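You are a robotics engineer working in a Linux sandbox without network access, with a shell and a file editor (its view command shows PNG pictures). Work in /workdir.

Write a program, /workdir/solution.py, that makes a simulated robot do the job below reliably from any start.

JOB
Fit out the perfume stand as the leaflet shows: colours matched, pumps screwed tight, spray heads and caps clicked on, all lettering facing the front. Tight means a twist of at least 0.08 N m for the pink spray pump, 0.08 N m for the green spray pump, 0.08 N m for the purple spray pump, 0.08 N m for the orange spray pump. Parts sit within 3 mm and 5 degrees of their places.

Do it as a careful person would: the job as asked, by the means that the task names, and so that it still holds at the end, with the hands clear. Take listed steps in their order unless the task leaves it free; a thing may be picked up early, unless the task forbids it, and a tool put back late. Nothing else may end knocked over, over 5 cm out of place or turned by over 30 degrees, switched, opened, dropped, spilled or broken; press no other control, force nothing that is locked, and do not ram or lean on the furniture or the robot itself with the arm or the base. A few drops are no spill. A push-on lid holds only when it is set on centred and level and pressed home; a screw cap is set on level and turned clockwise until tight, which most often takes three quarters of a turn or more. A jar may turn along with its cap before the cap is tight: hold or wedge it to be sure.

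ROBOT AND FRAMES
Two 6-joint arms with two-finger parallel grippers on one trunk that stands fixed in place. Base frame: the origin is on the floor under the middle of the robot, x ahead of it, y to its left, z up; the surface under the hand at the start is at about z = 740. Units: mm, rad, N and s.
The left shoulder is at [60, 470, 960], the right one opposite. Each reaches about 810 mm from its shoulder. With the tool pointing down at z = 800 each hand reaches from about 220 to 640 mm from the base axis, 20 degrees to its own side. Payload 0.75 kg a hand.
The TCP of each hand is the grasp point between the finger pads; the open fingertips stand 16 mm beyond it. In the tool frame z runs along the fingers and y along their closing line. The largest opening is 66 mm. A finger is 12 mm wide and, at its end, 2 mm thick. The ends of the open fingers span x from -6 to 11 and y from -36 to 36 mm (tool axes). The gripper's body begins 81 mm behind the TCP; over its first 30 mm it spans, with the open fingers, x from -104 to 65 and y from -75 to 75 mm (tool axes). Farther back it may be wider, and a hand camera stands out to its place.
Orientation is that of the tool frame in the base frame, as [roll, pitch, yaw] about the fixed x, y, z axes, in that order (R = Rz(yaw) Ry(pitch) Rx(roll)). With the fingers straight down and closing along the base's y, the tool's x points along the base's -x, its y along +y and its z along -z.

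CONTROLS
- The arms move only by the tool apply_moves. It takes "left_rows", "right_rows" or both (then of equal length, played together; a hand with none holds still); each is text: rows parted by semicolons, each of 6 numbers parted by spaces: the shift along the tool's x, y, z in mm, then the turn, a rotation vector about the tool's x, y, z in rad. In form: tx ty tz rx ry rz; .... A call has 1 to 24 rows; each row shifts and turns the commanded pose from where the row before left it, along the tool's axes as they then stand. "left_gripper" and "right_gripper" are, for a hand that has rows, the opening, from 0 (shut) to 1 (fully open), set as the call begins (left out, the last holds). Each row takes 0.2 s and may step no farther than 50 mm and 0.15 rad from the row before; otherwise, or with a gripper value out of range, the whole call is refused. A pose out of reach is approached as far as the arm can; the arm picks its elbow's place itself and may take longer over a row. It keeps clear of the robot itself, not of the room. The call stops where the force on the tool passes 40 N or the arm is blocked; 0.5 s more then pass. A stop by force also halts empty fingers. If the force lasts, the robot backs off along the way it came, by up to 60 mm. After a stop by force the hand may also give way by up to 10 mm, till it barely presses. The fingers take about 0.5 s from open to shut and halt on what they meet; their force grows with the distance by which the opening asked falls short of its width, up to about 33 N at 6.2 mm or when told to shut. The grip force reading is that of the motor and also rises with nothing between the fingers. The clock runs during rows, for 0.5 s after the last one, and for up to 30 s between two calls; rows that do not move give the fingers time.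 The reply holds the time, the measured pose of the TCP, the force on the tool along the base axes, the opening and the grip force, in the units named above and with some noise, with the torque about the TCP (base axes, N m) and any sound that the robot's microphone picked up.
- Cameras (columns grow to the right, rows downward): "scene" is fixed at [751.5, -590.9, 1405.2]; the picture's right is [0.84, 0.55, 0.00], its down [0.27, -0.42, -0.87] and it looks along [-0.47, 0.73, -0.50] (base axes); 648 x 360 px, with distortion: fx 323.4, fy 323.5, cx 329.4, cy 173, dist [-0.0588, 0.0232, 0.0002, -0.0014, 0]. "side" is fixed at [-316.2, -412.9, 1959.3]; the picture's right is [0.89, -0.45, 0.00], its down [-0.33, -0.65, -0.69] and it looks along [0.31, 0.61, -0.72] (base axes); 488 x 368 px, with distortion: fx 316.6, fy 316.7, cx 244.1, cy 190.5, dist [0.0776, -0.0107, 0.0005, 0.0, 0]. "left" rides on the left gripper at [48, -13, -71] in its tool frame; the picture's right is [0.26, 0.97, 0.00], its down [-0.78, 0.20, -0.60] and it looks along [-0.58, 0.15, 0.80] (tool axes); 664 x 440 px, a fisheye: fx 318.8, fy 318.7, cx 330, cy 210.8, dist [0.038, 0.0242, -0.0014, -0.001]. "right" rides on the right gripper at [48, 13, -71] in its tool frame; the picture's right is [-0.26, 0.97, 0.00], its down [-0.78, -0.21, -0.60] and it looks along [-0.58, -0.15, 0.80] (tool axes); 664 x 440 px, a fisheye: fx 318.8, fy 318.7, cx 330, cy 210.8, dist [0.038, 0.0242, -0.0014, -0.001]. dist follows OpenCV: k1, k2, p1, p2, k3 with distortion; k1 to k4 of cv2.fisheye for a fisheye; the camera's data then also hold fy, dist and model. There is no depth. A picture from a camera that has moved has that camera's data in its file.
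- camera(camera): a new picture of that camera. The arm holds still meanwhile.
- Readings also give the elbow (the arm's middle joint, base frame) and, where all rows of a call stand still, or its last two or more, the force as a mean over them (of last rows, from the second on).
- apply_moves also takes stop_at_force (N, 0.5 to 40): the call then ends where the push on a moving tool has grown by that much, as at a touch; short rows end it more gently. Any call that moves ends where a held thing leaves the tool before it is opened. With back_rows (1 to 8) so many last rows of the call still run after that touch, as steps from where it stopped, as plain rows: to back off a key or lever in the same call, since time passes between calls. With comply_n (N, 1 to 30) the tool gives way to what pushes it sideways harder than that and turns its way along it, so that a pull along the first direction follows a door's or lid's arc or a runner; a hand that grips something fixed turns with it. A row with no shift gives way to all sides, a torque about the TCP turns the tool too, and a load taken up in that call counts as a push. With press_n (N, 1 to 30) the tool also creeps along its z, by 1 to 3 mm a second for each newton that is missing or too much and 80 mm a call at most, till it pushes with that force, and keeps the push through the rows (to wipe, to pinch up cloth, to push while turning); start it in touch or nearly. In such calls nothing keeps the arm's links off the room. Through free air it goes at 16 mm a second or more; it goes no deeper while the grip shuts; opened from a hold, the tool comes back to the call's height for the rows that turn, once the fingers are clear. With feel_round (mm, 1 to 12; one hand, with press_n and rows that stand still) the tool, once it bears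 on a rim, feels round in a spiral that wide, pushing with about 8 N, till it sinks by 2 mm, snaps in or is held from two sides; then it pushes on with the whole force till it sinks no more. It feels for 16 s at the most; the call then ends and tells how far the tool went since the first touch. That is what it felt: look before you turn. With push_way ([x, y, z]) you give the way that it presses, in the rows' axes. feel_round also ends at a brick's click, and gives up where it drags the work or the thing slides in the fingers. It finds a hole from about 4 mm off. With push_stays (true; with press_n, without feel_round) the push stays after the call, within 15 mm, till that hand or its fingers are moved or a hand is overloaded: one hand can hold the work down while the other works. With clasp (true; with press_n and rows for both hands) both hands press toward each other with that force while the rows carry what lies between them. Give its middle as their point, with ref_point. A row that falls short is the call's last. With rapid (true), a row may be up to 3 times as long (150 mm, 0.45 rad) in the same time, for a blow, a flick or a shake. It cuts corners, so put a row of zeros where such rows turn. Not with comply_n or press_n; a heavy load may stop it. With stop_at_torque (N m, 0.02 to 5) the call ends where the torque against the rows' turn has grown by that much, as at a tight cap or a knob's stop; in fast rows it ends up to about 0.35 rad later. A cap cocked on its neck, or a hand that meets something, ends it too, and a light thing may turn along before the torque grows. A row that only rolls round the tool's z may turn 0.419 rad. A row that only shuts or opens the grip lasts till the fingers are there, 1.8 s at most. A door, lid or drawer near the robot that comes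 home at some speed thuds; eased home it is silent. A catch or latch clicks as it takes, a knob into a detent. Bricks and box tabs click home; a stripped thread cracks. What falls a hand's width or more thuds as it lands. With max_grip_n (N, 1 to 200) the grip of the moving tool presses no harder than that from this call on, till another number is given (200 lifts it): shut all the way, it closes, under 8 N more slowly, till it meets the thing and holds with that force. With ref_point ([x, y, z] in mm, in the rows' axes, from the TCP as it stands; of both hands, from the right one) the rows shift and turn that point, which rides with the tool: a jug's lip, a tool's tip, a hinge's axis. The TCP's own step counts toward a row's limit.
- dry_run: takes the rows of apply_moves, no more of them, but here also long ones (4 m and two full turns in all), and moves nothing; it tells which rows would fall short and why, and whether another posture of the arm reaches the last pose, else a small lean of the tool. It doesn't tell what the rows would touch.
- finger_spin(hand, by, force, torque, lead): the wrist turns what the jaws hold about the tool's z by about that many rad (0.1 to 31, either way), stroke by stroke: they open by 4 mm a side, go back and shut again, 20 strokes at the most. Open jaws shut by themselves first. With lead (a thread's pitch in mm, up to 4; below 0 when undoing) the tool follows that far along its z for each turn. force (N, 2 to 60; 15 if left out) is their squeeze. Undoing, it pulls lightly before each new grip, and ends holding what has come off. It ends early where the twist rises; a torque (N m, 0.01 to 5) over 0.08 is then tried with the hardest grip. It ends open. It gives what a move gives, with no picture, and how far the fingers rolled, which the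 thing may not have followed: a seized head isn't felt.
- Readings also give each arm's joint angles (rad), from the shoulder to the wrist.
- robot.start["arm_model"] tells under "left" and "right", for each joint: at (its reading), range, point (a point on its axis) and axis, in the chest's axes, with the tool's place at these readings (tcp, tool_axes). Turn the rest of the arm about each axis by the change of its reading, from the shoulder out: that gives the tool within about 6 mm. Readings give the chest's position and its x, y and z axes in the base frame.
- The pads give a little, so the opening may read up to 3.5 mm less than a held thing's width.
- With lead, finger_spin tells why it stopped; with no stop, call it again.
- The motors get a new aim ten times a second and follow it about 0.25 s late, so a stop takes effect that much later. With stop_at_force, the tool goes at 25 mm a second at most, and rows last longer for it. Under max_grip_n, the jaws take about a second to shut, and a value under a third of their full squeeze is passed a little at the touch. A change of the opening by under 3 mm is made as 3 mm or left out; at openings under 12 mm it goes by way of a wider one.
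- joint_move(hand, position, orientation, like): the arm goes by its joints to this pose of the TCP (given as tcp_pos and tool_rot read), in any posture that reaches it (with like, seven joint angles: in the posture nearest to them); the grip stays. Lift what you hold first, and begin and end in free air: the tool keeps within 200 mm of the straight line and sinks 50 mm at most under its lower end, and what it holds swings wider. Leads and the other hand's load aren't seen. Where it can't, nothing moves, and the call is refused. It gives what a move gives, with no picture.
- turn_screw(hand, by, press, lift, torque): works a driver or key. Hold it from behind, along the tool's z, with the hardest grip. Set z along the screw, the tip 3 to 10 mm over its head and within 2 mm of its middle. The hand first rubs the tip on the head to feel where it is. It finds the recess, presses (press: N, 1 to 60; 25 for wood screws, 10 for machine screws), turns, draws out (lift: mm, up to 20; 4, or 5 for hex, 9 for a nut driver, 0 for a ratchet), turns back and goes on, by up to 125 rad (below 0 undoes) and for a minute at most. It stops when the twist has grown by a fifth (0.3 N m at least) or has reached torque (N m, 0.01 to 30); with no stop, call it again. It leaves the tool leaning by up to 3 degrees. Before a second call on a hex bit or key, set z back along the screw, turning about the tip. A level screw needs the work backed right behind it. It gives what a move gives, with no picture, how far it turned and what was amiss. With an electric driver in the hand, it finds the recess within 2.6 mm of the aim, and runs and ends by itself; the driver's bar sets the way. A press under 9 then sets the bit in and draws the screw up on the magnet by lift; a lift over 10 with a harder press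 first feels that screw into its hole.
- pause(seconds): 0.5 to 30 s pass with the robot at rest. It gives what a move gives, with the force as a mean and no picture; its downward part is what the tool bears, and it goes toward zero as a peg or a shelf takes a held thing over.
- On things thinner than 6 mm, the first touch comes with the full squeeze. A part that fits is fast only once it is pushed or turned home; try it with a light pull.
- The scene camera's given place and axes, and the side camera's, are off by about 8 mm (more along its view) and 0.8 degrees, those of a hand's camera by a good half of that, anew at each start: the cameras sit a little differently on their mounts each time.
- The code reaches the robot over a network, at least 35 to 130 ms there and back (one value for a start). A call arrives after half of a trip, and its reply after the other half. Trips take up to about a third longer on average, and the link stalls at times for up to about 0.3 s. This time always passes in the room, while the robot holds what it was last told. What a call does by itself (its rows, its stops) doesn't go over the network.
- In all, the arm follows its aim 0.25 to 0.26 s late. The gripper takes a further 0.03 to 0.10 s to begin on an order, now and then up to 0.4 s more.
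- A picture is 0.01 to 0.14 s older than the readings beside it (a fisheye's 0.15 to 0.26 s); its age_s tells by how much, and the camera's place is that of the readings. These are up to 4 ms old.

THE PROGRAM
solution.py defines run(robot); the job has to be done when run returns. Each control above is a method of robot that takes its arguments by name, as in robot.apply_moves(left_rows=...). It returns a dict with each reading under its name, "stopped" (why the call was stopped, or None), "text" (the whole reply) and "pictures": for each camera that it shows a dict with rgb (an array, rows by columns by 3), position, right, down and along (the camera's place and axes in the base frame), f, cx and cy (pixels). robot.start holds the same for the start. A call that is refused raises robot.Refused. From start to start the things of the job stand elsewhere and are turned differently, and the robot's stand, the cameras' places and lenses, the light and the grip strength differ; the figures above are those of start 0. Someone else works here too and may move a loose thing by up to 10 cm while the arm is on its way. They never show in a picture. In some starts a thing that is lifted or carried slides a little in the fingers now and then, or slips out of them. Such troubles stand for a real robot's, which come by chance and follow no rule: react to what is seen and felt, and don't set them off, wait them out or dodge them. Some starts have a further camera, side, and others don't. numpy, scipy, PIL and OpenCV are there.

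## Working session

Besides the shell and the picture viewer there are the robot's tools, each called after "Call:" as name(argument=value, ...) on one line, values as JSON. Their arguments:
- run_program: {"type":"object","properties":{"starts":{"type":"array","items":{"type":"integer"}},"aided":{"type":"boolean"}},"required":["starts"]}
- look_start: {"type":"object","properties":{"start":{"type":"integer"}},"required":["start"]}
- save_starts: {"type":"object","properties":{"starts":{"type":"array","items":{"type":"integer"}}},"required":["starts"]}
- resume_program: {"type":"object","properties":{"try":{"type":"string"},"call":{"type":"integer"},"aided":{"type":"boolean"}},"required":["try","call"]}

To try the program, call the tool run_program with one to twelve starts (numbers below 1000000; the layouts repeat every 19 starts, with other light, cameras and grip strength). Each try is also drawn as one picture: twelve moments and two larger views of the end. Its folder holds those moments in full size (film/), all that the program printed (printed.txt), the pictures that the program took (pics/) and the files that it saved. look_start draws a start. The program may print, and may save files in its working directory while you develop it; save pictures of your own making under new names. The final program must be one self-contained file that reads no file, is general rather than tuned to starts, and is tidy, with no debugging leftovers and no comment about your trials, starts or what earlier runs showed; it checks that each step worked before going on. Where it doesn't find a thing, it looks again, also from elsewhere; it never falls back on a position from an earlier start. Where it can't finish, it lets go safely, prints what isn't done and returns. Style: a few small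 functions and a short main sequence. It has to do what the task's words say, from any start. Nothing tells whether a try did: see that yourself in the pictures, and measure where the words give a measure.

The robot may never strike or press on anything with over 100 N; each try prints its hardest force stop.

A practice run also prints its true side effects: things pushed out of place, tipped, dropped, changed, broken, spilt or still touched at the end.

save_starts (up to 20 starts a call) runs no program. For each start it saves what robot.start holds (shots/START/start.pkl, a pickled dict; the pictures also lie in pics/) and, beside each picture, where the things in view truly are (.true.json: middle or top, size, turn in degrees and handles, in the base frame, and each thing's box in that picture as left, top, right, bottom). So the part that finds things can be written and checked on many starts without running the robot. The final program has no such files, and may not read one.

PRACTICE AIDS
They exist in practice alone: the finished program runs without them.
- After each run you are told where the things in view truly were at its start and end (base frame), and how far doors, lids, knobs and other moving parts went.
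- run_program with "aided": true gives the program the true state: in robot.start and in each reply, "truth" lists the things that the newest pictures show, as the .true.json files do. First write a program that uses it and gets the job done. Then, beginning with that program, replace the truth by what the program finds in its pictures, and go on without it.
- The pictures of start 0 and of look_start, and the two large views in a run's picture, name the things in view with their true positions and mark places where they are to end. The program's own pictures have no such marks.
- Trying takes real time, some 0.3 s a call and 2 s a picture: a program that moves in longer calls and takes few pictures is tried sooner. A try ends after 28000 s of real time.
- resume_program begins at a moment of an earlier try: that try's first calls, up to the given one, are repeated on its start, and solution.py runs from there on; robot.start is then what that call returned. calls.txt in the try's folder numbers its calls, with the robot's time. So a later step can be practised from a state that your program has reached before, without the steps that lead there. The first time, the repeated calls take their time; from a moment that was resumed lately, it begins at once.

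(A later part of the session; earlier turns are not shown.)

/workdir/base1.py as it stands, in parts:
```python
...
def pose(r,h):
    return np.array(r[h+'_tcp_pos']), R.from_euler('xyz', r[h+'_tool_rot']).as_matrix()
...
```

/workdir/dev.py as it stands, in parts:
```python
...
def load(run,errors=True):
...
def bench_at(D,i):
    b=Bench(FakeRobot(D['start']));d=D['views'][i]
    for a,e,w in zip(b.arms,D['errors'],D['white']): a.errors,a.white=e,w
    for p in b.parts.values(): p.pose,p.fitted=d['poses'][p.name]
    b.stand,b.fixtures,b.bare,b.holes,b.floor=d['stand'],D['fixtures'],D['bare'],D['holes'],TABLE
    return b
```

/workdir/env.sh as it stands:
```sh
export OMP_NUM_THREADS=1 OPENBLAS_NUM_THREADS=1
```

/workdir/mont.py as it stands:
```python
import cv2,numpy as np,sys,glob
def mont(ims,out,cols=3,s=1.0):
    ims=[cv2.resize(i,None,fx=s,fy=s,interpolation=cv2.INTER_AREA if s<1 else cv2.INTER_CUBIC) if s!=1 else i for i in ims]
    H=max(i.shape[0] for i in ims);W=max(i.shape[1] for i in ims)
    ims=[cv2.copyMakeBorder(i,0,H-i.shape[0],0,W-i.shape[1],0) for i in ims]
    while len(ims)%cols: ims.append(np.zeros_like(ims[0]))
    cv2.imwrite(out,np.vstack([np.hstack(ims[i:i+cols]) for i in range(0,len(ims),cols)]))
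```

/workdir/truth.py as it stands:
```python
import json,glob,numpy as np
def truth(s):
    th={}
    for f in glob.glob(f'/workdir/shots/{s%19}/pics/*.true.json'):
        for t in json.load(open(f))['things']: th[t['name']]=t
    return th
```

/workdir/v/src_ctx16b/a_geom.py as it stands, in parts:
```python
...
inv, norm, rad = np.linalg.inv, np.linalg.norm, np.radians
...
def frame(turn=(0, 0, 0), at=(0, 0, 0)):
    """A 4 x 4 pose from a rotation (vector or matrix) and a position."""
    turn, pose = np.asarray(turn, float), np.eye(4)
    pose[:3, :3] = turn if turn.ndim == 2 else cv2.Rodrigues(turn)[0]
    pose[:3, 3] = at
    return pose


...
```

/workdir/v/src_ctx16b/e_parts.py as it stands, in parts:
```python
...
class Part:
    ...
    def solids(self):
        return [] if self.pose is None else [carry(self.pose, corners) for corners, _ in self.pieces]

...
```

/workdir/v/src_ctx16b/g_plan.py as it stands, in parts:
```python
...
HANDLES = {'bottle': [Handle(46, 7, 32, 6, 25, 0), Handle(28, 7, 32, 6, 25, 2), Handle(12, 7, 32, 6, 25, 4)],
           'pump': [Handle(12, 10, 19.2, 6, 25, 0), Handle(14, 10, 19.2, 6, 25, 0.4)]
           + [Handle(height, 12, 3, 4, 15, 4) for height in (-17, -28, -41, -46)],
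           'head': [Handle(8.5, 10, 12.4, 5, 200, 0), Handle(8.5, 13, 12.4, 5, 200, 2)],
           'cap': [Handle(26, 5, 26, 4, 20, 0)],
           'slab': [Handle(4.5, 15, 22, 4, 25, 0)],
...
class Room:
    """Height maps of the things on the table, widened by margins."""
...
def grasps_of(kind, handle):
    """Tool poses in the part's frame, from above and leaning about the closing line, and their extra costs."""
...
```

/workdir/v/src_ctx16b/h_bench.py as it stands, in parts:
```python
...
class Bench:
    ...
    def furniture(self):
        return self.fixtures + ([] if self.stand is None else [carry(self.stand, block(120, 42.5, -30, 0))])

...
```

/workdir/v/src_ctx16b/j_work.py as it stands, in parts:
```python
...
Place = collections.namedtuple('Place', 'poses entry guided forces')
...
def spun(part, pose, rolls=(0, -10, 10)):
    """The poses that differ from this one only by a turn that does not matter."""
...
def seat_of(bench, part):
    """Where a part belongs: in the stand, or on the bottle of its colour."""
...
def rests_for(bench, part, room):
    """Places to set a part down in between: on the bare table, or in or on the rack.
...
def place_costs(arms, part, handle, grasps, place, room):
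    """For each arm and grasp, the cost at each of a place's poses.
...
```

Call:
run_program(starts=[325,329,337,339,340,341,344,348,356,358,359,360], aided=true)

```text
start 325: the program ran to its end; ended at 1720 s after 1045 calls; force stops 0; side effects: none; picture: runs/037_start325/film.png
truly, at the start (base frame, mm): tester stand middle [498.0, 52.0, 755.0], turned 85.0 degrees; pink perfume bottle middle [642.0, 319.0, 775.0], turned -39.0 degrees; green perfume bottle middle [379.0, 408.0, 756.0], turned 121.0 degrees; purple perfume bottle middle [544.0, 229.0, 783.0], turned -68.0 degrees; orange perfume bottle middle [447.0, 218.0, 783.0], turned -4.0 degrees; name plate middle [362.0, 268.0, 760.0], turned -89.0 degrees; pink spray pump middle [540.0, -187.0, 791.0], turned -90.0 degrees; pink spray head middle [400.0, -278.0, 755.0], turned -90.0 degrees; pink perfume cap middle [465.0, -233.0, 767.0], turned -90.0 degrees; green spray pump middle [540.0, -278.0, 791.0], turned -90.0 degrees; green spray head middle [400.0, -143.0, 755.0], turned -90.0 degrees; green perfume cap middle [465.0, -188.0, 767.0], turned -90.0 degrees; purple spray pump middle [540.0, -143.0, 791.0], turned -90.0 degrees; purple spray head middle [400.0, -233.0, 755.0], turned -90.0 degrees; purple perfume cap middle [481.0, -294.0, 761.0], turned 149.0 degrees; orange spray pump middle [540.0, -233.0, 791.0], turned -90.0 degrees
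truly, at the end (base frame, mm): tester stand middle [498.0, 52.0, 755.0], turned 85.0 degrees; pink perfume bottle middle [480.0, -33.0, 785.0], turned 85.0 degrees; green perfume bottle middle [484.0, 25.0, 785.0], turned 85.0 degrees; purple perfume bottle middle [490.0, 82.0, 785.0], turned 85.0 degrees; orange perfume bottle middle [494.0, 139.0, 785.0], turned 84.0 degrees; name plate middle [527.0, 49.0, 772.0], turned 85.0 degrees; pink spray pump middle [480.0, -33.0, 798.0], turned 105.0 degrees; pink perfume cap middle [480.0, -33.0, 829.0], turned -103.0 degrees; green spray pump middle [484.0, 25.0, 798.0], turned 160.0 degrees; green perfume cap middle [484.0, 25.0, 829.0], turned -112.0 degrees; purple spray pump middle [490.0, 82.0, 798.0], turned 143.0 degrees; purple perfume cap middle [490.0, 82.0, 829.0], turned 107.0 degrees; orange spray pump middle [494.0, 139.0, 798.0], turned 175.0 degrees; orange perfume cap middle [494.0, 139.0, 829.0], turned -36.0 degrees; blue towel middle [476.0, -686.0, 745.0], its own corners [[470.0, -741.0, 748.0], [341.0, -855.0, 743.0], [583.0, -857.0, 743.0], [629.0, -559.0, 743.0]], 72% lying open; bottle board middle [447.0, 271.0, 748.0], turned -89.0 degrees
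the green bottle does not go into its seat
the right hand did not get to its place
the right arm was stopped in row 2 (right hand): the held thing left the tool; the commanded pose is now the measured one
dropped
the purple cap is not where it was
Not done: nothing

start 329: the program ran to its end; ended at 1379 s after 836 calls; force stops 0; side effects: none; picture: runs/037_start329/film.png
truly, at the start (base frame, mm): tester stand middle [353.0, -57.0, 755.0], turned -86.0 degrees; pink perfume bottle middle [504.0, 207.0, 775.0], turned 107.0 degrees; green perfume bottle middle [297.0, 248.0, 783.0], turned 85.0 degrees; purple perfume bottle middle [484.0, 93.0, 756.0], turned 29.0 degrees; orange perfume bottle middle [335.0, 158.0, 783.0], turned -88.0 degrees; name plate middle [260.0, 181.0, 760.0], turned -81.0 degrees; pink spray pump middle [429.0, -287.0, 791.0], turned -93.0 degrees; pink spray head middle [284.0, -368.0, 755.0], turned -93.0 degrees; pink perfume cap middle [351.0, -327.0, 767.0], turned -93.0 degrees; green spray pump middle [423.0, -376.0, 791.0], turned -93.0 degrees; green spray head middle [291.0, -234.0, 755.0], turned -93.0 degrees; green perfume cap middle [354.0, -282.0, 767.0], turned -93.0 degrees; purple spray pump middle [431.0, -242.0, 791.0], turned -93.0 degrees; purple spray head middle [286.0, -324.0, 755.0], turned -93.0 degrees; purple perfume cap middle [331.0, -386.0, 761.0], turned -176.0 degrees; orange spray pump middle [426.0, -332.0, 791.0], turned -93.0 degrees
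truly, at the end (base frame, mm): tester stand middle [353.0, -57.0, 755.0], turned -86.0 degrees; pink perfume bottle middle [357.0, 29.0, 785.0], turned -86.0 degrees; green perfume bottle middle [361.0, -28.0, 785.0], turned -86.0 degrees; purple perfume bottle middle [365.0, -85.0, 785.0], turned -86.0 degrees; orange perfume bottle middle [370.0, -142.0, 785.0], turned -87.0 degrees; name plate middle [324.0, -59.0, 772.0], turned -86.0 degrees; pink spray pump middle [357.0, 29.0, 798.0], turned 120.0 degrees; pink perfume cap middle [357.0, 29.0, 829.0], turned -80.0 degrees; green spray pump middle [361.0, -28.0, 798.0], turned 137.0 degrees; green spray head middle [233.0, -140.0, 747.0], turned -167.0 degrees; green perfume cap middle [351.0, -284.0, 767.0], turned -94.0 degrees; purple spray pump middle [365.0, -85.0, 798.0], turned 119.0 degrees; purple perfume cap middle [365.0, -85.0, 829.0], turned -135.0 degrees; orange spray pump middle [370.0, -142.0, 798.0], turned 120.0 degrees; orange perfume cap middle [370.0, -142.0, 829.0], turned 10.0 degrees; pump board middle [354.0, -306.0, 771.0], turned -94.0 degrees
dropped
the green head cannot be carried to its place
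the green head cannot be carried to its place
the green head cannot be carried to its place
the green head cannot be carried to its place
the green head cannot be carried to its place
the green head cannot be carried to its place
the green head cannot be carried to its place
Not done: green head, green cap

start 337: the program ran to its end; ended at 1410 s after 860 calls; force stops 0; side effects: none; picture: runs/037_start337/film.png
truly, at the start (base frame, mm): tester stand middle [456.0, -11.0, 755.0], turned -79.0 degrees; pink perfume bottle middle [578.0, 122.0, 775.0], turned 130.0 degrees; green perfume bottle middle [451.0, 381.0, 756.0], turned 22.0 degrees; purple perfume bottle middle [668.0, 286.0, 775.0], turned 108.0 degrees; orange perfume bottle middle [423.0, 223.0, 783.0], turned -164.0 degrees; name plate middle [385.0, 240.0, 760.0], turned -90.0 degrees; pink spray pump middle [540.0, -237.0, 791.0], turned -90.0 degrees; pink spray head middle [400.0, -327.0, 755.0], turned -90.0 degrees; pink perfume cap middle [465.0, -282.0, 767.0], turned -90.0 degrees; green spray pump middle [540.0, -327.0, 791.0], turned -90.0 degrees; green spray head middle [400.0, -192.0, 755.0], turned -90.0 degrees; green perfume cap middle [465.0, -237.0, 767.0], turned -90.0 degrees; purple spray pump middle [540.0, -192.0, 791.0], turned -90.0 degrees; purple spray head middle [400.0, -282.0, 755.0], turned -90.0 degrees; purple perfume cap middle [465.0, -327.0, 767.0], turned -90.0 degrees; orange spray pump middle [540.0, -282.0, 791.0], turned -90.0 degrees
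truly, at the end (base frame, mm): tester stand middle [456.0, -11.0, 755.0], turned -79.0 degrees; pink perfume bottle middle [450.0, 75.0, 785.0], turned -79.0 degrees; green perfume bottle middle [461.0, 19.0, 785.0], turned -79.0 degrees; purple perfume bottle middle [472.0, -37.0, 785.0], turned -80.0 degrees; orange perfume bottle middle [484.0, -93.0, 785.0], turned -78.0 degrees; name plate middle [428.0, -17.0, 772.0], turned -78.0 degrees; pink spray pump middle [450.0, 75.0, 798.0], turned 162.0 degrees; pink perfume cap middle [450.0, 75.0, 829.0], turned -132.0 degrees; green spray pump middle [461.0, 19.0, 798.0], turned 131.0 degrees; green perfume cap middle [461.0, 19.0, 829.0], turned -15.0 degrees; purple spray pump middle [472.0, -37.0, 798.0], turned 118.0 degrees; purple perfume cap middle [472.0, -37.0, 829.0], turned -66.0 degrees; orange spray pump middle [484.0, -93.0, 798.0], turned 116.0 degrees; orange perfume cap middle [484.0, -93.0, 829.0], turned -174.0 degrees; blue towel middle [476.0, -736.0, 745.0], its own corners [[470.0, -791.0, 748.0], [341.0, -905.0, 743.0], [583.0, -907.0, 743.0], [629.0, -609.0, 743.0]], 72% lying open; pump board middle [469.0, -262.0, 771.0], turned -91.0 degrees
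the left arm was stopped in row 2 (left hand): the held thing left the tool; the commanded pose is now the measured one
dropped
Not done: nothing

start 339: the program ran to its end; ended at 1177 s after 734 calls; force stops 0; side effects: none; picture: runs/037_start339/film.png
truly, at the start (base frame, mm): tester stand middle [308.0, -8.0, 755.0], turned -116.0 degrees; pink perfume bottle middle [464.0, 306.0, 775.0], turned 167.0 degrees; green perfume bottle middle [303.0, 296.0, 783.0], turned -20.0 degrees; purple perfume bottle middle [374.0, 259.0, 783.0], turned 74.0 degrees; orange perfume bottle middle [305.0, 205.0, 783.0], turned -97.0 degrees; name plate middle [235.0, 240.0, 760.0], turned -90.0 degrees; pink spray pump middle [390.0, -237.0, 791.0], turned -90.0 degrees; pink spray head middle [250.0, -328.0, 755.0], turned -90.0 degrees; pink perfume cap middle [315.0, -283.0, 767.0], turned -90.0 degrees; green spray pump middle [390.0, -328.0, 791.0], turned -90.0 degrees; green spray head middle [250.0, -193.0, 755.0], turned -90.0 degrees; green perfume cap middle [315.0, -238.0, 767.0], turned -90.0 degrees; purple spray pump middle [390.0, -193.0, 791.0], turned -90.0 degrees; purple spray head middle [250.0, -283.0, 755.0], turned -90.0 degrees; purple perfume cap middle [316.0, -344.0, 761.0], turned 166.0 degrees; orange spray pump middle [390.0, -283.0, 791.0], turned -90.0 degrees
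truly, at the end (base frame, mm): tester stand middle [308.0, -8.0, 755.0], turned -116.0 degrees; pink perfume bottle middle [354.0, 65.0, 785.0], turned -116.0 degrees; green perfume bottle middle [330.0, 13.0, 785.0], turned -116.0 degrees; purple perfume bottle middle [305.0, -38.0, 785.0], turned -116.0 degrees; orange perfume bottle middle [281.0, -90.0, 785.0], turned -117.0 degrees; name plate middle [281.0, 5.0, 772.0], turned -116.0 degrees; pink spray pump middle [354.0, 65.0, 798.0], turned 123.0 degrees; pink perfume cap middle [354.0, 65.0, 829.0], turned -117.0 degrees; green spray pump middle [330.0, 13.0, 798.0], turned 126.0 degrees; green perfume cap middle [330.0, 13.0, 829.0], turned -80.0 degrees; purple spray pump middle [305.0, -38.0, 798.0], turned 118.0 degrees; purple perfume cap middle [305.0, -38.0, 829.0], turned 134.0 degrees; orange spray pump middle [281.0, -90.0, 798.0], turned 121.0 degrees; orange perfume cap middle [281.0, -90.0, 829.0], turned -67.0 degrees; pump board middle [319.0, -260.0, 771.0], turned -91.0 degrees; blue towel middle [326.0, -736.0, 745.0], its own corners [[320.0, -791.0, 748.0], [191.0, -905.0, 743.0], [433.0, -907.0, 743.0], [479.0, -609.0, 743.0]], 72% lying open
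dropped
Not done: nothing

start 340: the program ran to its end; ended at 1232 s after 774 calls; force stops 0; side effects: none; picture: runs/037_start340/film.png
truly, at the start (base frame, mm): tester stand middle [318.0, 84.0, 755.0], turned -101.0 degrees; pink perfume bottle middle [493.0, 362.0, 775.0], turned -12.0 degrees; green perfume bottle middle [298.0, 381.0, 783.0], turned -101.0 degrees; purple perfume bottle middle [462.0, 231.0, 756.0], turned -135.0 degrees; orange perfume bottle middle [302.0, 311.0, 783.0], turned -94.0 degrees; name plate middle [230.0, 342.0, 760.0], turned -87.0 degrees; pink spray pump middle [390.0, -138.0, 791.0], turned -90.0 degrees; pink spray head middle [250.0, -228.0, 755.0], turned -90.0 degrees; pink perfume cap middle [315.0, -183.0, 767.0], turned -90.0 degrees; green spray pump middle [390.0, -228.0, 791.0], turned -90.0 degrees; green spray head middle [250.0, -93.0, 755.0], turned -90.0 degrees; green perfume cap middle [315.0, -138.0, 767.0], turned -90.0 degrees; purple spray pump middle [390.0, -93.0, 791.0], turned -90.0 degrees; purple spray head middle [250.0, -183.0, 755.0], turned -90.0 degrees; purple perfume cap middle [302.0, -246.0, 761.0], turned -165.0 degrees; orange spray pump middle [390.0, -183.0, 791.0], turned -90.0 degrees
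truly, at the end (base frame, mm): tester stand middle [318.0, 84.0, 755.0], turned -101.0 degrees; pink perfume bottle middle [345.0, 165.0, 785.0], turned -101.0 degrees; green perfume bottle middle [335.0, 109.0, 785.0], turned -101.0 degrees; purple perfume bottle middle [322.0, 54.0, 785.0], turned -101.0 degrees; orange perfume bottle middle [312.0, -2.0, 785.0], turned -102.0 degrees; name plate middle [290.0, 90.0, 772.0], turned -101.0 degrees; pink spray pump middle [345.0, 165.0, 798.0], turned 76.0 degrees; pink spray head middle [345.0, 165.0, 835.0], turned 170.0 degrees; pink perfume cap middle [345.0, 165.0, 829.0], turned -135.0 degrees; green spray pump middle [335.0, 109.0, 798.0], turned 170.0 degrees; green spray head middle [335.0, 109.0, 835.0], turned 173.0 degrees; green perfume cap middle [335.0, 109.0, 829.0], turned 29.0 degrees; purple spray pump middle [322.0, 54.0, 798.0], turned 108.0 degrees; purple spray head middle [322.0, 54.0, 835.0], turned -150.0 degrees; purple perfume cap middle [322.0, 54.0, 829.0], turned -150.0 degrees; orange spray pump middle [312.0, -2.0, 798.0], turned 108.0 degrees
dropped
Not done: nothing

start 341: the program ran to its end; ended at 1211 s after 781 calls; force stops 0; side effects: none; picture: runs/037_start341/film.png
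truly, at the start (base frame, mm): tester stand middle [344.0, -81.0, 755.0], turned 159.0 degrees; pink perfume bottle middle [472.0, 82.0, 775.0], turned 165.0 degrees; green perfume bottle middle [327.0, 84.0, 756.0], turned 82.0 degrees; purple perfume bottle middle [510.0, 283.0, 756.0], turned -69.0 degrees; orange perfume bottle middle [336.0, 240.0, 783.0], turned 128.0 degrees; name plate middle [263.0, 215.0, 760.0], turned -95.0 degrees; pink spray pump middle [432.0, -278.0, 791.0], turned -89.0 degrees; pink spray head middle [294.0, -371.0, 755.0], turned -89.0 degrees; pink perfume cap middle [358.0, -325.0, 767.0], turned -89.0 degrees; green spray pump middle [434.0, -368.0, 791.0], turned -89.0 degrees; green spray head middle [283.0, -228.0, 755.0], turned -137.0 degrees; green perfume cap middle [357.0, -280.0, 767.0], turned -89.0 degrees; purple spray pump middle [432.0, -233.0, 791.0], turned -89.0 degrees; purple spray head middle [293.0, -326.0, 755.0], turned -89.0 degrees; purple perfume cap middle [359.0, -370.0, 767.0], turned -89.0 degrees; orange spray pump middle [433.0, -323.0, 791.0], turned -89.0 degrees
truly, at the end (base frame, mm): tester stand middle [345.0, -81.0, 755.0], turned 159.0 degrees; pink perfume bottle middle [420.0, -122.0, 785.0], turned 159.0 degrees; green perfume bottle middle [367.0, -101.0, 785.0], turned 158.0 degrees; purple perfume bottle middle [314.0, -80.0, 785.0], turned 159.0 degrees; orange perfume bottle middle [261.0, -60.0, 785.0], turned 159.0 degrees; name plate middle [355.0, -54.0, 772.0], turned 159.0 degrees; pink spray pump middle [420.0, -122.0, 798.0], turned 113.0 degrees; pink perfume cap middle [420.0, -122.0, 829.0], turned -106.0 degrees; green spray pump middle [367.0, -101.0, 798.0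], turned 125.0 degrees; green perfume cap middle [367.0, -101.0, 829.0], turned -54.0 degrees; purple spray pump middle [314.0, -80.0, 798.0], turned 117.0 degrees; purple perfume cap middle [314.0, -80.0, 829.0], turned -52.0 degrees; orange spray pump middle [261.0, -60.0, 798.0], turned 127.0 degrees; orange perfume cap middle [261.0, -60.0, 829.0], turned 162.0 degrees; pump board middle [360.0, -302.0, 771.0], turned -89.0 degrees; blue towel middle [376.0, -786.0, 745.0], its own corners [[370.0, -841.0, 748.0], [241.0, -955.0, 743.0], [483.0, -957.0, 743.0], [529.0, -659.0, 743.0]], 72% lying open
dropped
Not done: nothing

start 344: the program ran to its end; ended at 1708 s after 964 calls; force stops 0; side effects: none; picture: runs/037_start344/film.png
truly, at the start (base frame, mm): tester stand middle [498.0, 53.0, 755.0], turned 85.0 degrees; pink perfume bottle middle [642.0, 319.0, 775.0], turned -38.0 degrees; green perfume bottle middle [379.0, 408.0, 756.0], turned 121.0 degrees; purple perfume bottle middle [544.0, 229.0, 783.0], turned -68.0 degrees; orange perfume bottle middle [447.0, 219.0, 783.0], turned -4.0 degrees; name plate middle [361.0, 269.0, 760.0], turned -89.0 degrees; pink spray pump middle [540.0, -187.0, 791.0], turned -90.0 degrees; pink spray head middle [400.0, -277.0, 755.0], turned -90.0 degrees; pink perfume cap middle [465.0, -232.0, 767.0], turned -90.0 degrees; green spray pump middle [540.0, -277.0, 791.0], turned -90.0 degrees; green spray head middle [400.0, -142.0, 755.0], turned -90.0 degrees; green perfume cap middle [465.0, -187.0, 767.0], turned -90.0 degrees; purple spray pump middle [540.0, -142.0, 791.0], turned -90.0 degrees; purple spray head middle [400.0, -232.0, 755.0], turned -90.0 degrees; purple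 perfume cap middle [481.0, -294.0, 761.0], turned 149.0 degrees; orange spray pump middle [540.0, -232.0, 791.0], turned -90.0 degrees
truly, at the end (base frame, mm): tester stand middle [498.0, 53.0, 755.0], turned 85.0 degrees; pink perfume bottle middle [479.0, -32.0, 785.0], turned 85.0 degrees; green perfume bottle middle [484.0, 25.0, 785.0], turned 85.0 degrees; purple perfume bottle middle [489.0, 82.0, 785.0], turned 85.0 degrees; orange perfume bottle middle [495.0, 139.0, 785.0], turned 85.0 degrees; name plate middle [527.0, 49.0, 772.0], turned 85.0 degrees; pink spray pump middle [479.0, -32.0, 798.0], turned 103.0 degrees; pink perfume cap middle [479.0, -32.0, 829.0], turned -85.0 degrees; green spray pump middle [484.0, 25.0, 798.0], turned 99.0 degrees; green spray head middle [446.0, -163.0, 754.0], turned -7.0 degrees; green perfume cap middle [465.0, -187.0, 767.0], turned -90.0 degrees; purple spray pump middle [489.0, 82.0, 798.0], turned 144.0 degrees; purple perfume cap middle [489.0, 82.0, 829.0], turned -141.0 degrees; orange spray pump middle [495.0, 139.0, 798.0], turned 151.0 degrees; orange perfume cap middle [495.0, 139.0, 829.0], turned -44.0 degrees; blue towel middle [476.0, -686.0, 745.0], its own corners [[471.0, -741.0, 748.0], [341.0, -855.0, 743.0], [583.0, -857.0, 743.0], [629.0, -558.0, 743.0]], 72% lying open
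the fingers did not close well on the orange pump
the fingers did not close well on the green head
the green head is not where it was
the right hand finds no free way
dropped
the green head cannot be carried to its place
the green head cannot be carried to its place
the green head cannot be carried to its place
the green head cannot be carried to its place
the green head cannot be carried to its place
Not done: green head, green cap

start 348: the program ran to its end; ended at 1464 s after 939 calls; force stops 0; side effects: none; picture: runs/037_start348/film.png
truly, at the start (base frame, mm): tester stand middle [353.0, -57.0, 755.0], turned -86.0 degrees; pink perfume bottle middle [504.0, 207.0, 775.0], turned 107.0 degrees; green perfume bottle middle [297.0, 248.0, 783.0], turned 85.0 degrees; purple perfume bottle middle [484.0, 93.0, 756.0], turned 29.0 degrees; orange perfume bottle middle [335.0, 158.0, 783.0], turned -88.0 degrees; name plate middle [260.0, 181.0, 760.0], turned -81.0 degrees; pink spray pump middle [429.0, -287.0, 791.0], turned -93.0 degrees; pink spray head middle [284.0, -368.0, 755.0], turned -93.0 degrees; pink perfume cap middle [351.0, -327.0, 767.0], turned -93.0 degrees; green spray pump middle [423.0, -376.0, 791.0], turned -93.0 degrees; green spray head middle [291.0, -234.0, 755.0], turned -93.0 degrees; green perfume cap middle [354.0, -282.0, 767.0], turned -93.0 degrees; purple spray pump middle [431.0, -242.0, 791.0], turned -93.0 degrees; purple spray head middle [286.0, -324.0, 755.0], turned -93.0 degrees; purple perfume cap middle [331.0, -386.0, 761.0], turned -176.0 degrees; orange spray pump middle [426.0, -332.0, 791.0], turned -93.0 degrees
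truly, at the end (base frame, mm): tester stand middle [353.0, -57.0, 755.0], turned -86.0 degrees; pink perfume bottle middle [357.0, 29.0, 785.0], turned -86.0 degrees; green perfume bottle middle [361.0, -28.0, 785.0], turned -86.0 degrees; purple perfume bottle middle [365.0, -85.0, 785.0], turned -86.0 degrees; orange perfume bottle middle [369.0, -141.0, 785.0], turned -87.0 degrees; name plate middle [324.0, -59.0, 772.0], turned -86.0 degrees; pink spray pump middle [357.0, 29.0, 798.0], turned 121.0 degrees; pink perfume cap middle [357.0, 29.0, 829.0], turned -81.0 degrees; green spray pump middle [361.0, -28.0, 798.0], turned 140.0 degrees; green perfume cap middle [361.0, -28.0, 829.0], turned -79.0 degrees; purple perfume cap middle [365.0, -85.0, 829.0], turned -133.0 degrees; orange spray pump middle [369.0, -141.0, 798.0], turned 119.0 degrees; orange perfume cap middle [369.0, -141.0, 829.0], turned 15.0 degrees; pump board middle [354.0, -305.0, 771.0], turned -94.0 degrees; blue towel middle [376.0, -786.0, 745.0], its own corners [[370.0, -841.0, 748.0], [241.0, -955.0, 743.0], [483.0, -957.0, 743.0], [529.0, -659.0, 743.0]], 72% lying open; bottle board middle [343.0, 196.0, 748.0], turned -81.0 degrees
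the left arm was stopped in row 5 (left hand): the held thing left the tool; the commanded pose is now the measured one
the left arm was stopped in row 17 (left hand): the held thing left the tool; the commanded pose is now the measured one
dropped
Not done: nothing

start 356: the program ran to its end; ended at 1491 s after 949 calls; force stops 0; side effects: none; picture: runs/037_start356/film.png
truly, at the start (base frame, mm): tester stand middle [456.0, -10.0, 755.0], turned -79.0 degrees; pink perfume bottle middle [578.0, 122.0, 775.0], turned 130.0 degrees; green perfume bottle middle [451.0, 381.0, 756.0], turned 22.0 degrees; purple perfume bottle middle [668.0, 286.0, 775.0], turned 108.0 degrees; orange perfume bottle middle [423.0, 223.0, 783.0], turned -164.0 degrees; name plate middle [385.0, 240.0, 760.0], turned -90.0 degrees; pink spray pump middle [540.0, -237.0, 791.0], turned -90.0 degrees; pink spray head middle [400.0, -327.0, 755.0], turned -90.0 degrees; pink perfume cap middle [465.0, -282.0, 767.0], turned -90.0 degrees; green spray pump middle [540.0, -327.0, 791.0], turned -90.0 degrees; green spray head middle [400.0, -192.0, 755.0], turned -90.0 degrees; green perfume cap middle [465.0, -237.0, 767.0], turned -90.0 degrees; purple spray pump middle [540.0, -192.0, 791.0], turned -90.0 degrees; purple spray head middle [400.0, -282.0, 755.0], turned -90.0 degrees; purple perfume cap middle [465.0, -327.0, 767.0], turned -90.0 degrees; orange spray pump middle [540.0, -282.0, 791.0], turned -90.0 degrees
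truly, at the end (base frame, mm): tester stand middle [456.0, -11.0, 755.0], turned -79.0 degrees; pink perfume bottle middle [450.0, 75.0, 785.0], turned -79.0 degrees; green perfume bottle middle [461.0, 19.0, 785.0], turned -79.0 degrees; purple perfume bottle middle [473.0, -37.0, 785.0], turned -79.0 degrees; orange perfume bottle middle [484.0, -92.0, 785.0], turned -79.0 degrees; name plate middle [428.0, -17.0, 772.0], turned -79.0 degrees; pink spray pump middle [450.0, 75.0, 798.0], turned 85.0 degrees; pink perfume cap middle [450.0, 75.0, 829.0], turned -104.0 degrees; green spray pump middle [461.0, 19.0, 798.0], turned 127.0 degrees; green perfume cap middle [461.0, 19.0, 829.0], turned -107.0 degrees; purple spray pump middle [473.0, -37.0, 798.0], turned 115.0 degrees; purple perfume cap middle [473.0, -37.0, 829.0], turned -66.0 degrees; orange spray pump middle [484.0, -92.0, 798.0], turned 117.0 degrees; orange perfume cap middle [484.0, -92.0, 829.0], turned -172.0 degrees; blue towel middle [476.0, -736.0, 745.0], its own corners [[471.0, -791.0, 748.0], [341.0, -905.0, 743.0], [583.0, -907.0, 743.0], [629.0, -608.0, 743.0]], 72% lying open; pump board middle [469.0, -260.0, 771.0], turned -91.0 degrees
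the green pump does not go into its seat
dropped
the green head is not where it was
Not done: nothing

start 358: the program ran to its end; ended at 1154 s after 737 calls; force stops 0; side effects: none; picture: runs/037_start358/film.png
truly, at the start (base frame, mm): tester stand middle [308.0, -8.0, 755.0], turned -116.0 degrees; pink perfume bottle middle [464.0, 306.0, 775.0], turned 167.0 degrees; green perfume bottle middle [303.0, 296.0, 783.0], turned -20.0 degrees; purple perfume bottle middle [374.0, 259.0, 783.0], turned 74.0 degrees; orange perfume bottle middle [305.0, 205.0, 783.0], turned -97.0 degrees; name plate middle [235.0, 240.0, 760.0], turned -90.0 degrees; pink spray pump middle [390.0, -237.0, 791.0], turned -90.0 degrees; pink spray head middle [250.0, -328.0, 755.0], turned -90.0 degrees; pink perfume cap middle [315.0, -283.0, 767.0], turned -90.0 degrees; green spray pump middle [390.0, -328.0, 791.0], turned -90.0 degrees; green spray head middle [250.0, -193.0, 755.0], turned -90.0 degrees; green perfume cap middle [315.0, -238.0, 767.0], turned -90.0 degrees; purple spray pump middle [390.0, -193.0, 791.0], turned -90.0 degrees; purple spray head middle [250.0, -283.0, 755.0], turned -90.0 degrees; purple perfume cap middle [316.0, -344.0, 761.0], turned 166.0 degrees; orange spray pump middle [390.0, -283.0, 791.0], turned -90.0 degrees
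truly, at the end (base frame, mm): tester stand middle [308.0, -8.0, 755.0], turned -116.0 degrees; pink perfume bottle middle [354.0, 64.0, 785.0], turned -116.0 degrees; green perfume bottle middle [330.0, 12.0, 785.0], turned -116.0 degrees; purple perfume bottle middle [305.0, -39.0, 785.0], turned -116.0 degrees; orange perfume bottle middle [281.0, -90.0, 785.0], turned -116.0 degrees; name plate middle [282.0, 5.0, 772.0], turned -116.0 degrees; pink spray pump middle [354.0, 64.0, 798.0], turned 125.0 degrees; pink spray head middle [354.0, 64.0, 835.0], turned -153.0 degrees; pink perfume cap middle [354.0, 64.0, 829.0], turned -115.0 degrees; green spray pump middle [330.0, 12.0, 798.0], turned 138.0 degrees; green spray head middle [330.0, 12.0, 835.0], turned -51.0 degrees; green perfume cap middle [330.0, 12.0, 829.0], turned -78.0 degrees; purple spray pump middle [305.0, -39.0, 798.0], turned 114.0 degrees; purple spray head middle [305.0, -39.0, 835.0], turned -68.0 degrees; purple perfume cap middle [305.0, -39.0, 829.0], turned 137.0 degrees; orange spray pump middle [281.0, -90.0, 798.0], turned 128.0 degrees
dropped
Not done: nothing

start 359: the program ran to its end; ended at 1580 s after 1010 calls; force stops 0; side effects: none; picture: runs/037_start359/film.png
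truly, at the start (base frame, mm): tester stand middle [318.0, 84.0, 755.0], turned -101.0 degrees; pink perfume bottle middle [493.0, 362.0, 775.0], turned -12.0 degrees; green perfume bottle middle [298.0, 381.0, 783.0], turned -101.0 degrees; purple perfume bottle middle [462.0, 231.0, 756.0], turned -135.0 degrees; orange perfume bottle middle [302.0, 311.0, 783.0], turned -94.0 degrees; name plate middle [230.0, 342.0, 760.0], turned -87.0 degrees; pink spray pump middle [390.0, -138.0, 791.0], turned -90.0 degrees; pink spray head middle [250.0, -228.0, 755.0], turned -90.0 degrees; pink perfume cap middle [315.0, -183.0, 767.0], turned -90.0 degrees; green spray pump middle [390.0, -228.0, 791.0], turned -90.0 degrees; green spray head middle [250.0, -93.0, 755.0], turned -90.0 degrees; green perfume cap middle [315.0, -138.0, 767.0], turned -90.0 degrees; purple spray pump middle [390.0, -93.0, 791.0], turned -90.0 degrees; purple spray head middle [250.0, -183.0, 755.0], turned -90.0 degrees; purple perfume cap middle [302.0, -246.0, 761.0], turned -165.0 degrees; orange spray pump middle [390.0, -183.0, 791.0], turned -90.0 degrees
truly, at the end (base frame, mm): tester stand middle [318.0, 84.0, 755.0], turned -101.0 degrees; pink perfume bottle middle [345.0, 165.0, 785.0], turned -101.0 degrees; green perfume bottle middle [334.0, 109.0, 785.0], turned -103.0 degrees; purple perfume bottle middle [324.0, 53.0, 785.0], turned -101.0 degrees; orange perfume bottle middle [312.0, -3.0, 785.0], turned -101.0 degrees; name plate middle [289.0, 88.0, 772.0], turned -101.0 degrees; pink spray pump middle [345.0, 165.0, 798.0], turned 143.0 degrees; pink spray head middle [345.0, 165.0, 835.0], turned 165.0 degrees; pink perfume cap middle [345.0, 165.0, 829.0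], turned -115.0 degrees; green spray pump middle [334.0, 109.0, 798.0], turned 157.0 degrees; green spray head middle [304.0, -53.0, 747.0], turned -37.0 degrees; green perfume cap middle [318.0, -138.0, 767.0], turned -91.0 degrees; purple spray pump middle [324.0, 53.0, 798.0], turned 108.0 degrees; purple spray head middle [324.0, 53.0, 835.0], turned -150.0 degrees; purple perfume cap middle [324.0, 53.0, 829.0], turned 172.0 degrees; orange spray pump middle [312.0, -3.0, 798.0], turned 112.0 degrees
the right hand cannot reach there
dropped
the green head cannot be carried to its place
the purple head is not where it was
the green head cannot be carried to its place
the green head cannot be carried to its place
the green head cannot be carried to its place
the green head cannot be carried to its place
the green head cannot be carried to its place
the green head cannot be carried to its place
the left hand did not get to its place
the left hand did not get to its place
Not done: green head, green cap

start 360: the program ran to its end; ended at 1295 s after 796 calls; force stops 0; side effects: none; picture: runs/037_start360/film.png
truly, at the start (base frame, mm): tester stand middle [344.0, -81.0, 755.0], turned 159.0 degrees; pink perfume bottle middle [472.0, 82.0, 775.0], turned 165.0 degrees; green perfume bottle middle [327.0, 84.0, 756.0], turned 82.0 degrees; purple perfume bottle middle [510.0, 283.0, 756.0], turned -69.0 degrees; orange perfume bottle middle [336.0, 240.0, 783.0], turned 128.0 degrees; name plate middle [263.0, 215.0, 760.0], turned -95.0 degrees; pink spray pump middle [432.0, -278.0, 791.0], turned -89.0 degrees; pink spray head middle [294.0, -371.0, 755.0], turned -89.0 degrees; pink perfume cap middle [358.0, -325.0, 767.0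], turned -89.0 degrees; green spray pump middle [434.0, -368.0, 791.0], turned -89.0 degrees; green spray head middle [283.0, -228.0, 755.0], turned -137.0 degrees; green perfume cap middle [357.0, -280.0, 767.0], turned -89.0 degrees; purple spray pump middle [432.0, -233.0, 791.0], turned -89.0 degrees; purple spray head middle [293.0, -326.0, 755.0], turned -89.0 degrees; purple perfume cap middle [359.0, -370.0, 767.0], turned -89.0 degrees; orange spray pump middle [433.0, -323.0, 791.0], turned -89.0 degrees
truly, at the end (base frame, mm): tester stand middle [344.0, -81.0, 755.0], turned 159.0 degrees; pink perfume bottle middle [420.0, -122.0, 785.0], turned 158.0 degrees; green perfume bottle middle [366.0, -102.0, 785.0], turned 159.0 degrees; purple perfume bottle middle [314.0, -80.0, 785.0], turned 159.0 degrees; orange perfume bottle middle [261.0, -61.0, 785.0], turned 159.0 degrees; name plate middle [355.0, -54.0, 772.0], turned 159.0 degrees; pink spray pump middle [420.0, -122.0, 798.0], turned 103.0 degrees; pink perfume cap middle [420.0, -122.0, 829.0], turned -105.0 degrees; green spray pump middle [366.0, -102.0, 798.0], turned 128.0 degrees; green perfume cap middle [366.0, -102.0, 829.0], turned -67.0 degrees; purple spray pump middle [314.0, -80.0, 798.0], turned 115.0 degrees; purple perfume cap middle [314.0, -80.0, 829.0], turned -51.0 degrees; orange spray pump middle [261.0, -61.0, 798.0], turned 131.0 degrees; orange perfume cap middle [261.0, -61.0, 829.0], turned 176.0 degrees; pump board middle [361.0, -300.0, 771.0], turned -90.0 degrees; bottle board middle [346.0, 209.0, 748.0], turned -95.0 degrees
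dropped
Not done: nothing
```

```bash
cd /workdir && . ./env.sh; for d in runs/037_start*; do echo "== $d"; grep -E "DROP|identify green head|TRANSFER (green head|.* cap.*(False|801))" $d/trace.txt | sed -n '2,12p' | cut -c1-150 | uniq -f3 | head -8; done
```

```text
== runs/037_start325
c669 t1109 v133 TRANSFER green head right lean [30.01 29.97] True [480.85  22.82 828.09]
c681 t1127 v135 DROP [ 394.81 -144.69  766.43]
c696 t1158 v140 identify green head ([ 395.09 -143.86  747.24] [-0. -0.  1.]) [ 0.5  -2.73]
c696 t1158 v140 TRANSFER green head right lean [30.   29.97] True [480.85  22.82 828.09]
c860 t1399 v171 TRANSFER purple cap right lean [20.13 20.  ] False [295.15  22.94 753.1 ]
c904 t1485 v183 TRANSFER purple cap left lean [39.75 50.  ] False [415.  85. 740.]
c955 t1571 v192 TRANSFER orange cap right lean [0.03 0.  ] False [285.   0. 740.]
== runs/037_start329
c481 t799 v103 TRANSFER green head right lean [0.01 0.01] True [356.42 -29.32 828.36]
c495 t820 v105 DROP [ 291.77 -196.12  800.78]
c509 t846 v110 identify green head ([ 227.82 -140.81  739.76] [ 0. -0.  1.]) [0.5  0.41]
c527 t885 v116 identify green head ([ 228.14 -140.51  754.9 ] [-0. -0. -1.]) [2.08 0.5 ]
c590 t980 v131 identify green head ([ 228.13 -140.51  754.33] [-0. -0. -1.]) [2.08 0.5 ]
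c603 t1005 v136 identify green head ([ 228.07 -140.85  754.72] [-0.  0. -1.]) [1.41 0.5 ]
c617 t1033 v141 identify green head ([ 228.03 -140.49  754.72] [-0.  0. -1.]) [1.4 0.5]
c630 t1058 v146 identify green head ([ 228.07 -140.79  755.21] [ 0.  0. -1.]) [1.35 0.5 ]
== runs/037_start337
c570 t953 v118 TRANSFER green head right lean [19.99 19.99] True [456.81  17.09 827.82]
c584 t976 v120 DROP [ 390.76 -192.03  796.99]
c598 t1005 v125 identify green head ([ 383.   -187.    754.52] [-0.94  0.33 -0.  ]) [-0.05 -0.19]
c604 t1020 v127 TRANSFER green head right lean [40.02 50.  ] False [ 535.94 -216.4   801.  ]
c625 t1063 v130 TRANSFER green head right lean [19.22 19.99] True [456.81  17.09 827.82]
c778 t1272 v160 TRANSFER orange cap right lean [39.28 50.  ] False [ 536.07 -308.37  801.  ]
== runs/037_start339
c420 t694 v89 TRANSFER green head right lean [0.01 0.05] True [335.31  13.7  829.18]
c433 t713 v91 DROP [ 248.49 -187.87  796.41]
c447 t740 v96 identify green head ([ 229.87 -175.19  753.47] [ 0.84 -0.55  0.  ]) [ 0.   -0.02]
c451 t748 v98 TRANSFER green head right lean [0.06 0.  ] False [ 362.9 -400.   746.2]
c473 t785 v102 TRANSFER green head right lean [29.87 60.  ] False [ 396.86 -259.18  801.  ]
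c493 t820 v105 TRANSFER green head right lean [4.7  5.05] True [335.31  13.7  829.18]
c623 t1001 v131 TRANSFER purple cap right lean [29.77 60.  ] False [ 396.86 -259.18  801.  ]
== runs/037_start340
c440 t716 v91 TRANSFER green head left lean [10.01  9.96] True [336.1  110.36 827.83]
c456 t743 v93 DROP [263.9  -68.86 810.14]
c471 t776 v98 identify green head ([254.55 -73.81 755.15] [-0.95 -0.3  -0.  ]) [-0.06 -0.19]
c477 t793 v100 TRANSFER green head right lean [0.27 0.  ] False [ 438.85 -353.55  746.2 ]
c502 t835 v104 TRANSFER green head right lean [30.58 60.  ] False [ 391.21 -114.82  801.  ]
c522 t869 v107 TRANSFER green head right lean [19.49 19.99] True [336.1  110.36 827.83]
== runs/037_start341
c512 t818 v107 TRANSFER green head right lean [0.01 0.02] True [ 376.96 -106.13  829.14]
c525 t837 v109 DROP [ 319.69 -207.99  794.01]
c539 t863 v114 identify green head ([ 331.87 -189.73  739.1 ] [-0. -0.  1.]) [ 0.5  -2.98]
c539 t863 v114 TRANSFER green head right lean [0.01 0.02] True [ 376.96 -106.13  829.14]
c694 t1070 v144 TRANSFER orange cap right lean [39.65 50.  ] False [ 441.88 -350.87  801.  ]
== runs/037_start344
c499 t881 v101 TRANSFER green head right lean [30.   29.99] True [481.58  24.27 827.86]
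c531 t936 v110 identify green head ([ 431.36 -205.    747.99] [-0.  0.  1.]) [ 0.5  -2.42]
c670 t1162 v139 TRANSFER green head right lean [20.01 19.99] True [481.66  23.99 828.49]
c684 t1187 v141 DROP [ 439.96 -182.42  832.94]
c697 t1212 v146 identify green head ([ 440.73 -171.21  755.45] [0.16 0.99 0.  ]) [-0.02 -0.03]
c715 t1252 v153 identify green head ([ 440.86 -171.22  754.18] [0.18 0.98 0.  ]) [ 0.21 -0.  ]
c730 t1283 v159 identify green head ([ 440.66 -171.18  754.64] [0.18 0.98 0.  ]) [ 0.21 -0.  ]
c745 t1312 v165 identify green head ([ 440.83 -171.14  755.27] [0.19 0.98 0.  ]) [ 0.01 -0.  ]
== runs/037_start348
c614 t996 v132 TRANSFER green head right lean [0.   0.04] True [356.13 -29.59 827.66]
c628 t1017 v134 DROP [ 297.51 -226.28  788.35]
c642 t1043 v139 identify green head ([ 297.42 -226.23  747.71] [-0. -0.  1.]) [ 0.5  -2.65]
c642 t1043 v139 TRANSFER green head right lean [0.   0.04] True [356.13 -29.59 827.66]
c835 t1303 v175 TRANSFER orange cap right lean [0.1 0. ] False [ 515.  -330.3  753.1]
c855 t1336 v178 TRANSFER orange cap right lean [40.2 50. ] False [ 421.52 -311.93  801.  ]
== runs/037_start356
c648 t1040 v136 TRANSFER green head right lean [19.99 19.96] True [456.27  16.99 828.38]
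c662 t1062 v138 DROP [ 415.13 -179.76  810.27]
c676 t1091 v143 identify green head ([ 416.23 -180.99  747.67] [-0.  0.  1.]) [ 0.5 -2.7]
c676 t1091 v143 TRANSFER green head right lean [20.   19.96] True [456.27  16.99 828.38]
c694 t1123 v150 identify green head ([ 389.24 -196.18  747.52] [ 0. -0.  1.]) [ 0.5 -3.4]
c743 t1190 v160 TRANSFER green head right lean [19.99 19.96] True [456.05  16.88 827.53]
c864 t1350 v183 TRANSFER orange cap right lean [39.29 50.  ] False [ 535.97 -307.51  801.  ]
== runs/037_start358
c422 t679 v90 TRANSFER green head right lean [0.   0.03] True [334.13  13.83 828.58]
c435 t698 v92 DROP [ 246.7  -187.79  801.84]
c449 t724 v97 identify green head ([ 237.28 -182.01  754.37] [-0.79  0.61  0.  ]) [ 0.04 -0.  ]
c453 t732 v99 TRANSFER green head right lean [0.03 0.  ] False [ 367.9 -420.   746.2]
c473 t768 v102 TRANSFER green head right lean [30.39 60.  ] False [ 396.09 -259.35  801.  ]
c493 t800 v105 TRANSFER green head right lean [4.69 4.99] True [334.13  13.83 828.58]
c621 t972 v131 TRANSFER purple cap right lean [30.14 60.  ] False [ 396.09 -259.35  801.  ]
== runs/037_start359
c575 t906 v122 TRANSFER green head left lean [10.01  9.98] True [335.4  110.56 828.02]
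c588 t925 v124 DROP [282.76 -64.5  811.65]
c603 t958 v129 identify green head ([305.32 -52.28 755.21] [-0.  0. -1.]) [1.51 0.5 ]
c616 t986 v134 identify green head ([305.37 -52.29 756.08] [-0. -0. -1.]) [2.15 0.5 ]
c697 t1118 v156 identify green head ([305.39 -52.07 756.21] [-0.  0. -1.]) [2.11 0.5 ]
c710 t1142 v161 identify green head ([305.61 -52.15 754.71] [ 0.  0. -1.]) [1.58 0.5 ]
c724 t1170 v166 identify green head ([305.58 -52.36 755.26] [ 0.  0. -1.]) [1.6 0.5]
c737 t1194 v171 identify green head ([305.47 -52.1  756.35] [ 0.  0. -1.]) [1.72 0.5 ]
== runs/037_start360
c483 t814 v104 TRANSFER green head right lean [0.01 0.04] True [ 376.97 -106.01  829.45]
c496 t833 v106 DROP [ 308.57 -194.73  794.09]
c510 t860 v111 identify green head ([ 290.67 -169.24  746.59] [-0.55  0.83 -0.  ]) [0.09 0.  ]
c513 t867 v112 TRANSFER green head right lean [0.07 0.  ] False [ 530.  -382.1  746.2]
c532 t897 v115 TRANSFER green head right lean [30.5 60. ] False [ 441.49 -350.87  801.  ]
c556 t941 v119 TRANSFER green head right lean [0.18 0.04] True [ 376.97 -106.01  829.45]
c709 t1150 v149 TRANSFER orange cap right lean [39.69 50.  ] False [ 441.49 -350.87  801.  ]
```

```bash
cd /workdir && . ./env.sh && cat show.py; cat > t104.py <<'E'
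from dev import *
leans=np.r_[0, np.outer([5, 10, 15, 20, 30, 40, 50, 60, 75, 90, 100, 110, 125], [1, -1]).ravel()]
for run in ('329','344','359'):
    D=pickle.load(open(f'runs/037_start{run}/dev.pkl','rb'))
    L=[x for x in D['log'] if x[0]!='DBG']
    ids=[x for x in L if x[3][0]=='identify' and x[3][1]=='green head' and x[3][2] is not None]
    tr=[x for x in L if x[3][0]=='TROUBLE' and 'carried' in x[3][1]]
    for t in (tr[0],tr[-1]):
        vi=t[2]-1
        b=bench_at(D,vi); part=b.parts['head','green']
        o,ax=[x for x in ids if x[0]<=t[0]][-1][3][2]
        if part.pose is None: part.pose=frame(np.cross(Z,ax)/norm(np.cross(Z,ax))*np.arccos(ax[2]),o)
        print(run,vi,part.pose[:3,3],part.pose[:3,2],D['views'][vi]['truth']['green spray head']['centre'])
        part.mishaps=1
        handles=HANDLES['head']; room=Room(b.floor-4,b.furniture()+b.solids(part))
        grasps,extras=map(np.array,zip(*(grasps_of(part.kind,h) for h in handles)))
        def costs(place): return (np.array([place_costs(b.arms,part,*way,place,room) for way in zip(handles,grasps)]).min(-1)+extras[:,None]/2)
        start=Place(spun(part,part.pose,range(-40,41,10)),0,0,[])
        def show(n,c):
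            c=c.min((0,1)); print('  ',n,' '.join('%s%+d:%.0f'%('ab'[k//27],leans[k%27],c[k]) for k in range(54) if c[k]<99 and 25<abs(leans[k%27])))
        show('here',costs(start)); show('goal',costs(seat_of(b,part)))
        R=rests_for(b,part,room)
        show('lying',np.min([costs(r) for r in R if r.poses[0][2,2]<0.9],0))
E
timeout 500 python t104.py
```

```text
# show.py run part mm view... : crops round a part with its believed outline and the labels
from dev import *
PAL=np.array([(180,100,255),(0,200,0),(200,0,130),(0,128,255),(0,215,255),(140,180,210),(110,110,110),(255,255,255),(0,0,0)],'u1')
def loadw(run):
    D,arms,views=load(run)
    for a,w in zip(arms.values(),D['white']): a.white=w
    return D,arms,views
def tiles(D,views,name,mm,ids,size=300,pose=None):
    col,kind=name.split();p=Part(kind,col);ims=[];lab=[]
    for i in ids:
        v=views[i];d=D['views'][i]
        P=pose if pose is not None else (v.arm.tool(v.joints)@d['hold'] if d['held']==name else d['poses'][name][0])
        if P is None: P=next(x['poses'][name][0] for x in D['views'][i::-1]+D['views'][i:] if x['poses'][name][0] is not None)
        p.pose=P
        im=draw(v,part_edges([v],col,p.pieces)(P,2),2)
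        ims.append(crop(v,p.middle(),mm,size,im,2));cv2.putText(ims[-1],str(i),(3,14),0,.5,(0,0,255),1)
        v.labels_at(np.zeros(2));L=PAL[np.where(v.free>0,v.labels['all'],8)]
        lab.append(crop(v,p.middle(),mm,size,L))
    return np.vstack([np.hstack(ims),np.hstack(lab)])
if __name__=='__main__':
    rows=[]
    for spec in sys.argv[1:]:
        run,name,mm,ids=spec.split(':');D,arms,views=loadw(run);rows.append(tiles(D,views,name.replace('_',' '),float(mm),list(map(int,ids.split(',')))))
    W=max(r.shape[1] for r in rows)
    cv2.imwrite('v/show.png',np.vstack([np.pad(r,((0,0),(0,W-r.shape[1]),(0,0))) for r in rows]))
329 110 [ 227.82 -140.81  739.76] [ 0. -0.  1.] [233.0, -140.0, 747.0]
   here a+30:4 a-30:3 b+30:4 b-30:3
   goal a+30:2 a-30:3 a+40:12 a-40:13 a+50:23 a-50:24 a+60:34 a-60:35 b+30:2 b-30:3 b+40:12 b-40:13 b+50:23 b-50:24 b+60:34 b-60:35Traceback (most recent call last):
  File "/workdir/t104.py", line 23, in <module>
    show('lying',np.min([costs(r) for r in R if r.poses[0][2,2]<0.9],0))
                 ~~~~~~^^^^^^^^^^^^^^^^^^^^^^^^^^^^^^^^^^^^^^^^^^^^^^^^
    return _wrapreduction(a, np.minimum, 'min', axis, None, out,
                          keepdims=keepdims, initial=initial, where=where)
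    return ufunc.reduce(obj, axis, dtype, out, **passkwargs)
           ~~~~~~~~~~~~^^^^^^^^^^^^^^^^^^^^^^^^^^^^^^^^^^^^^
ValueError: zero-size array to reduction operation minimum which has no identity
```

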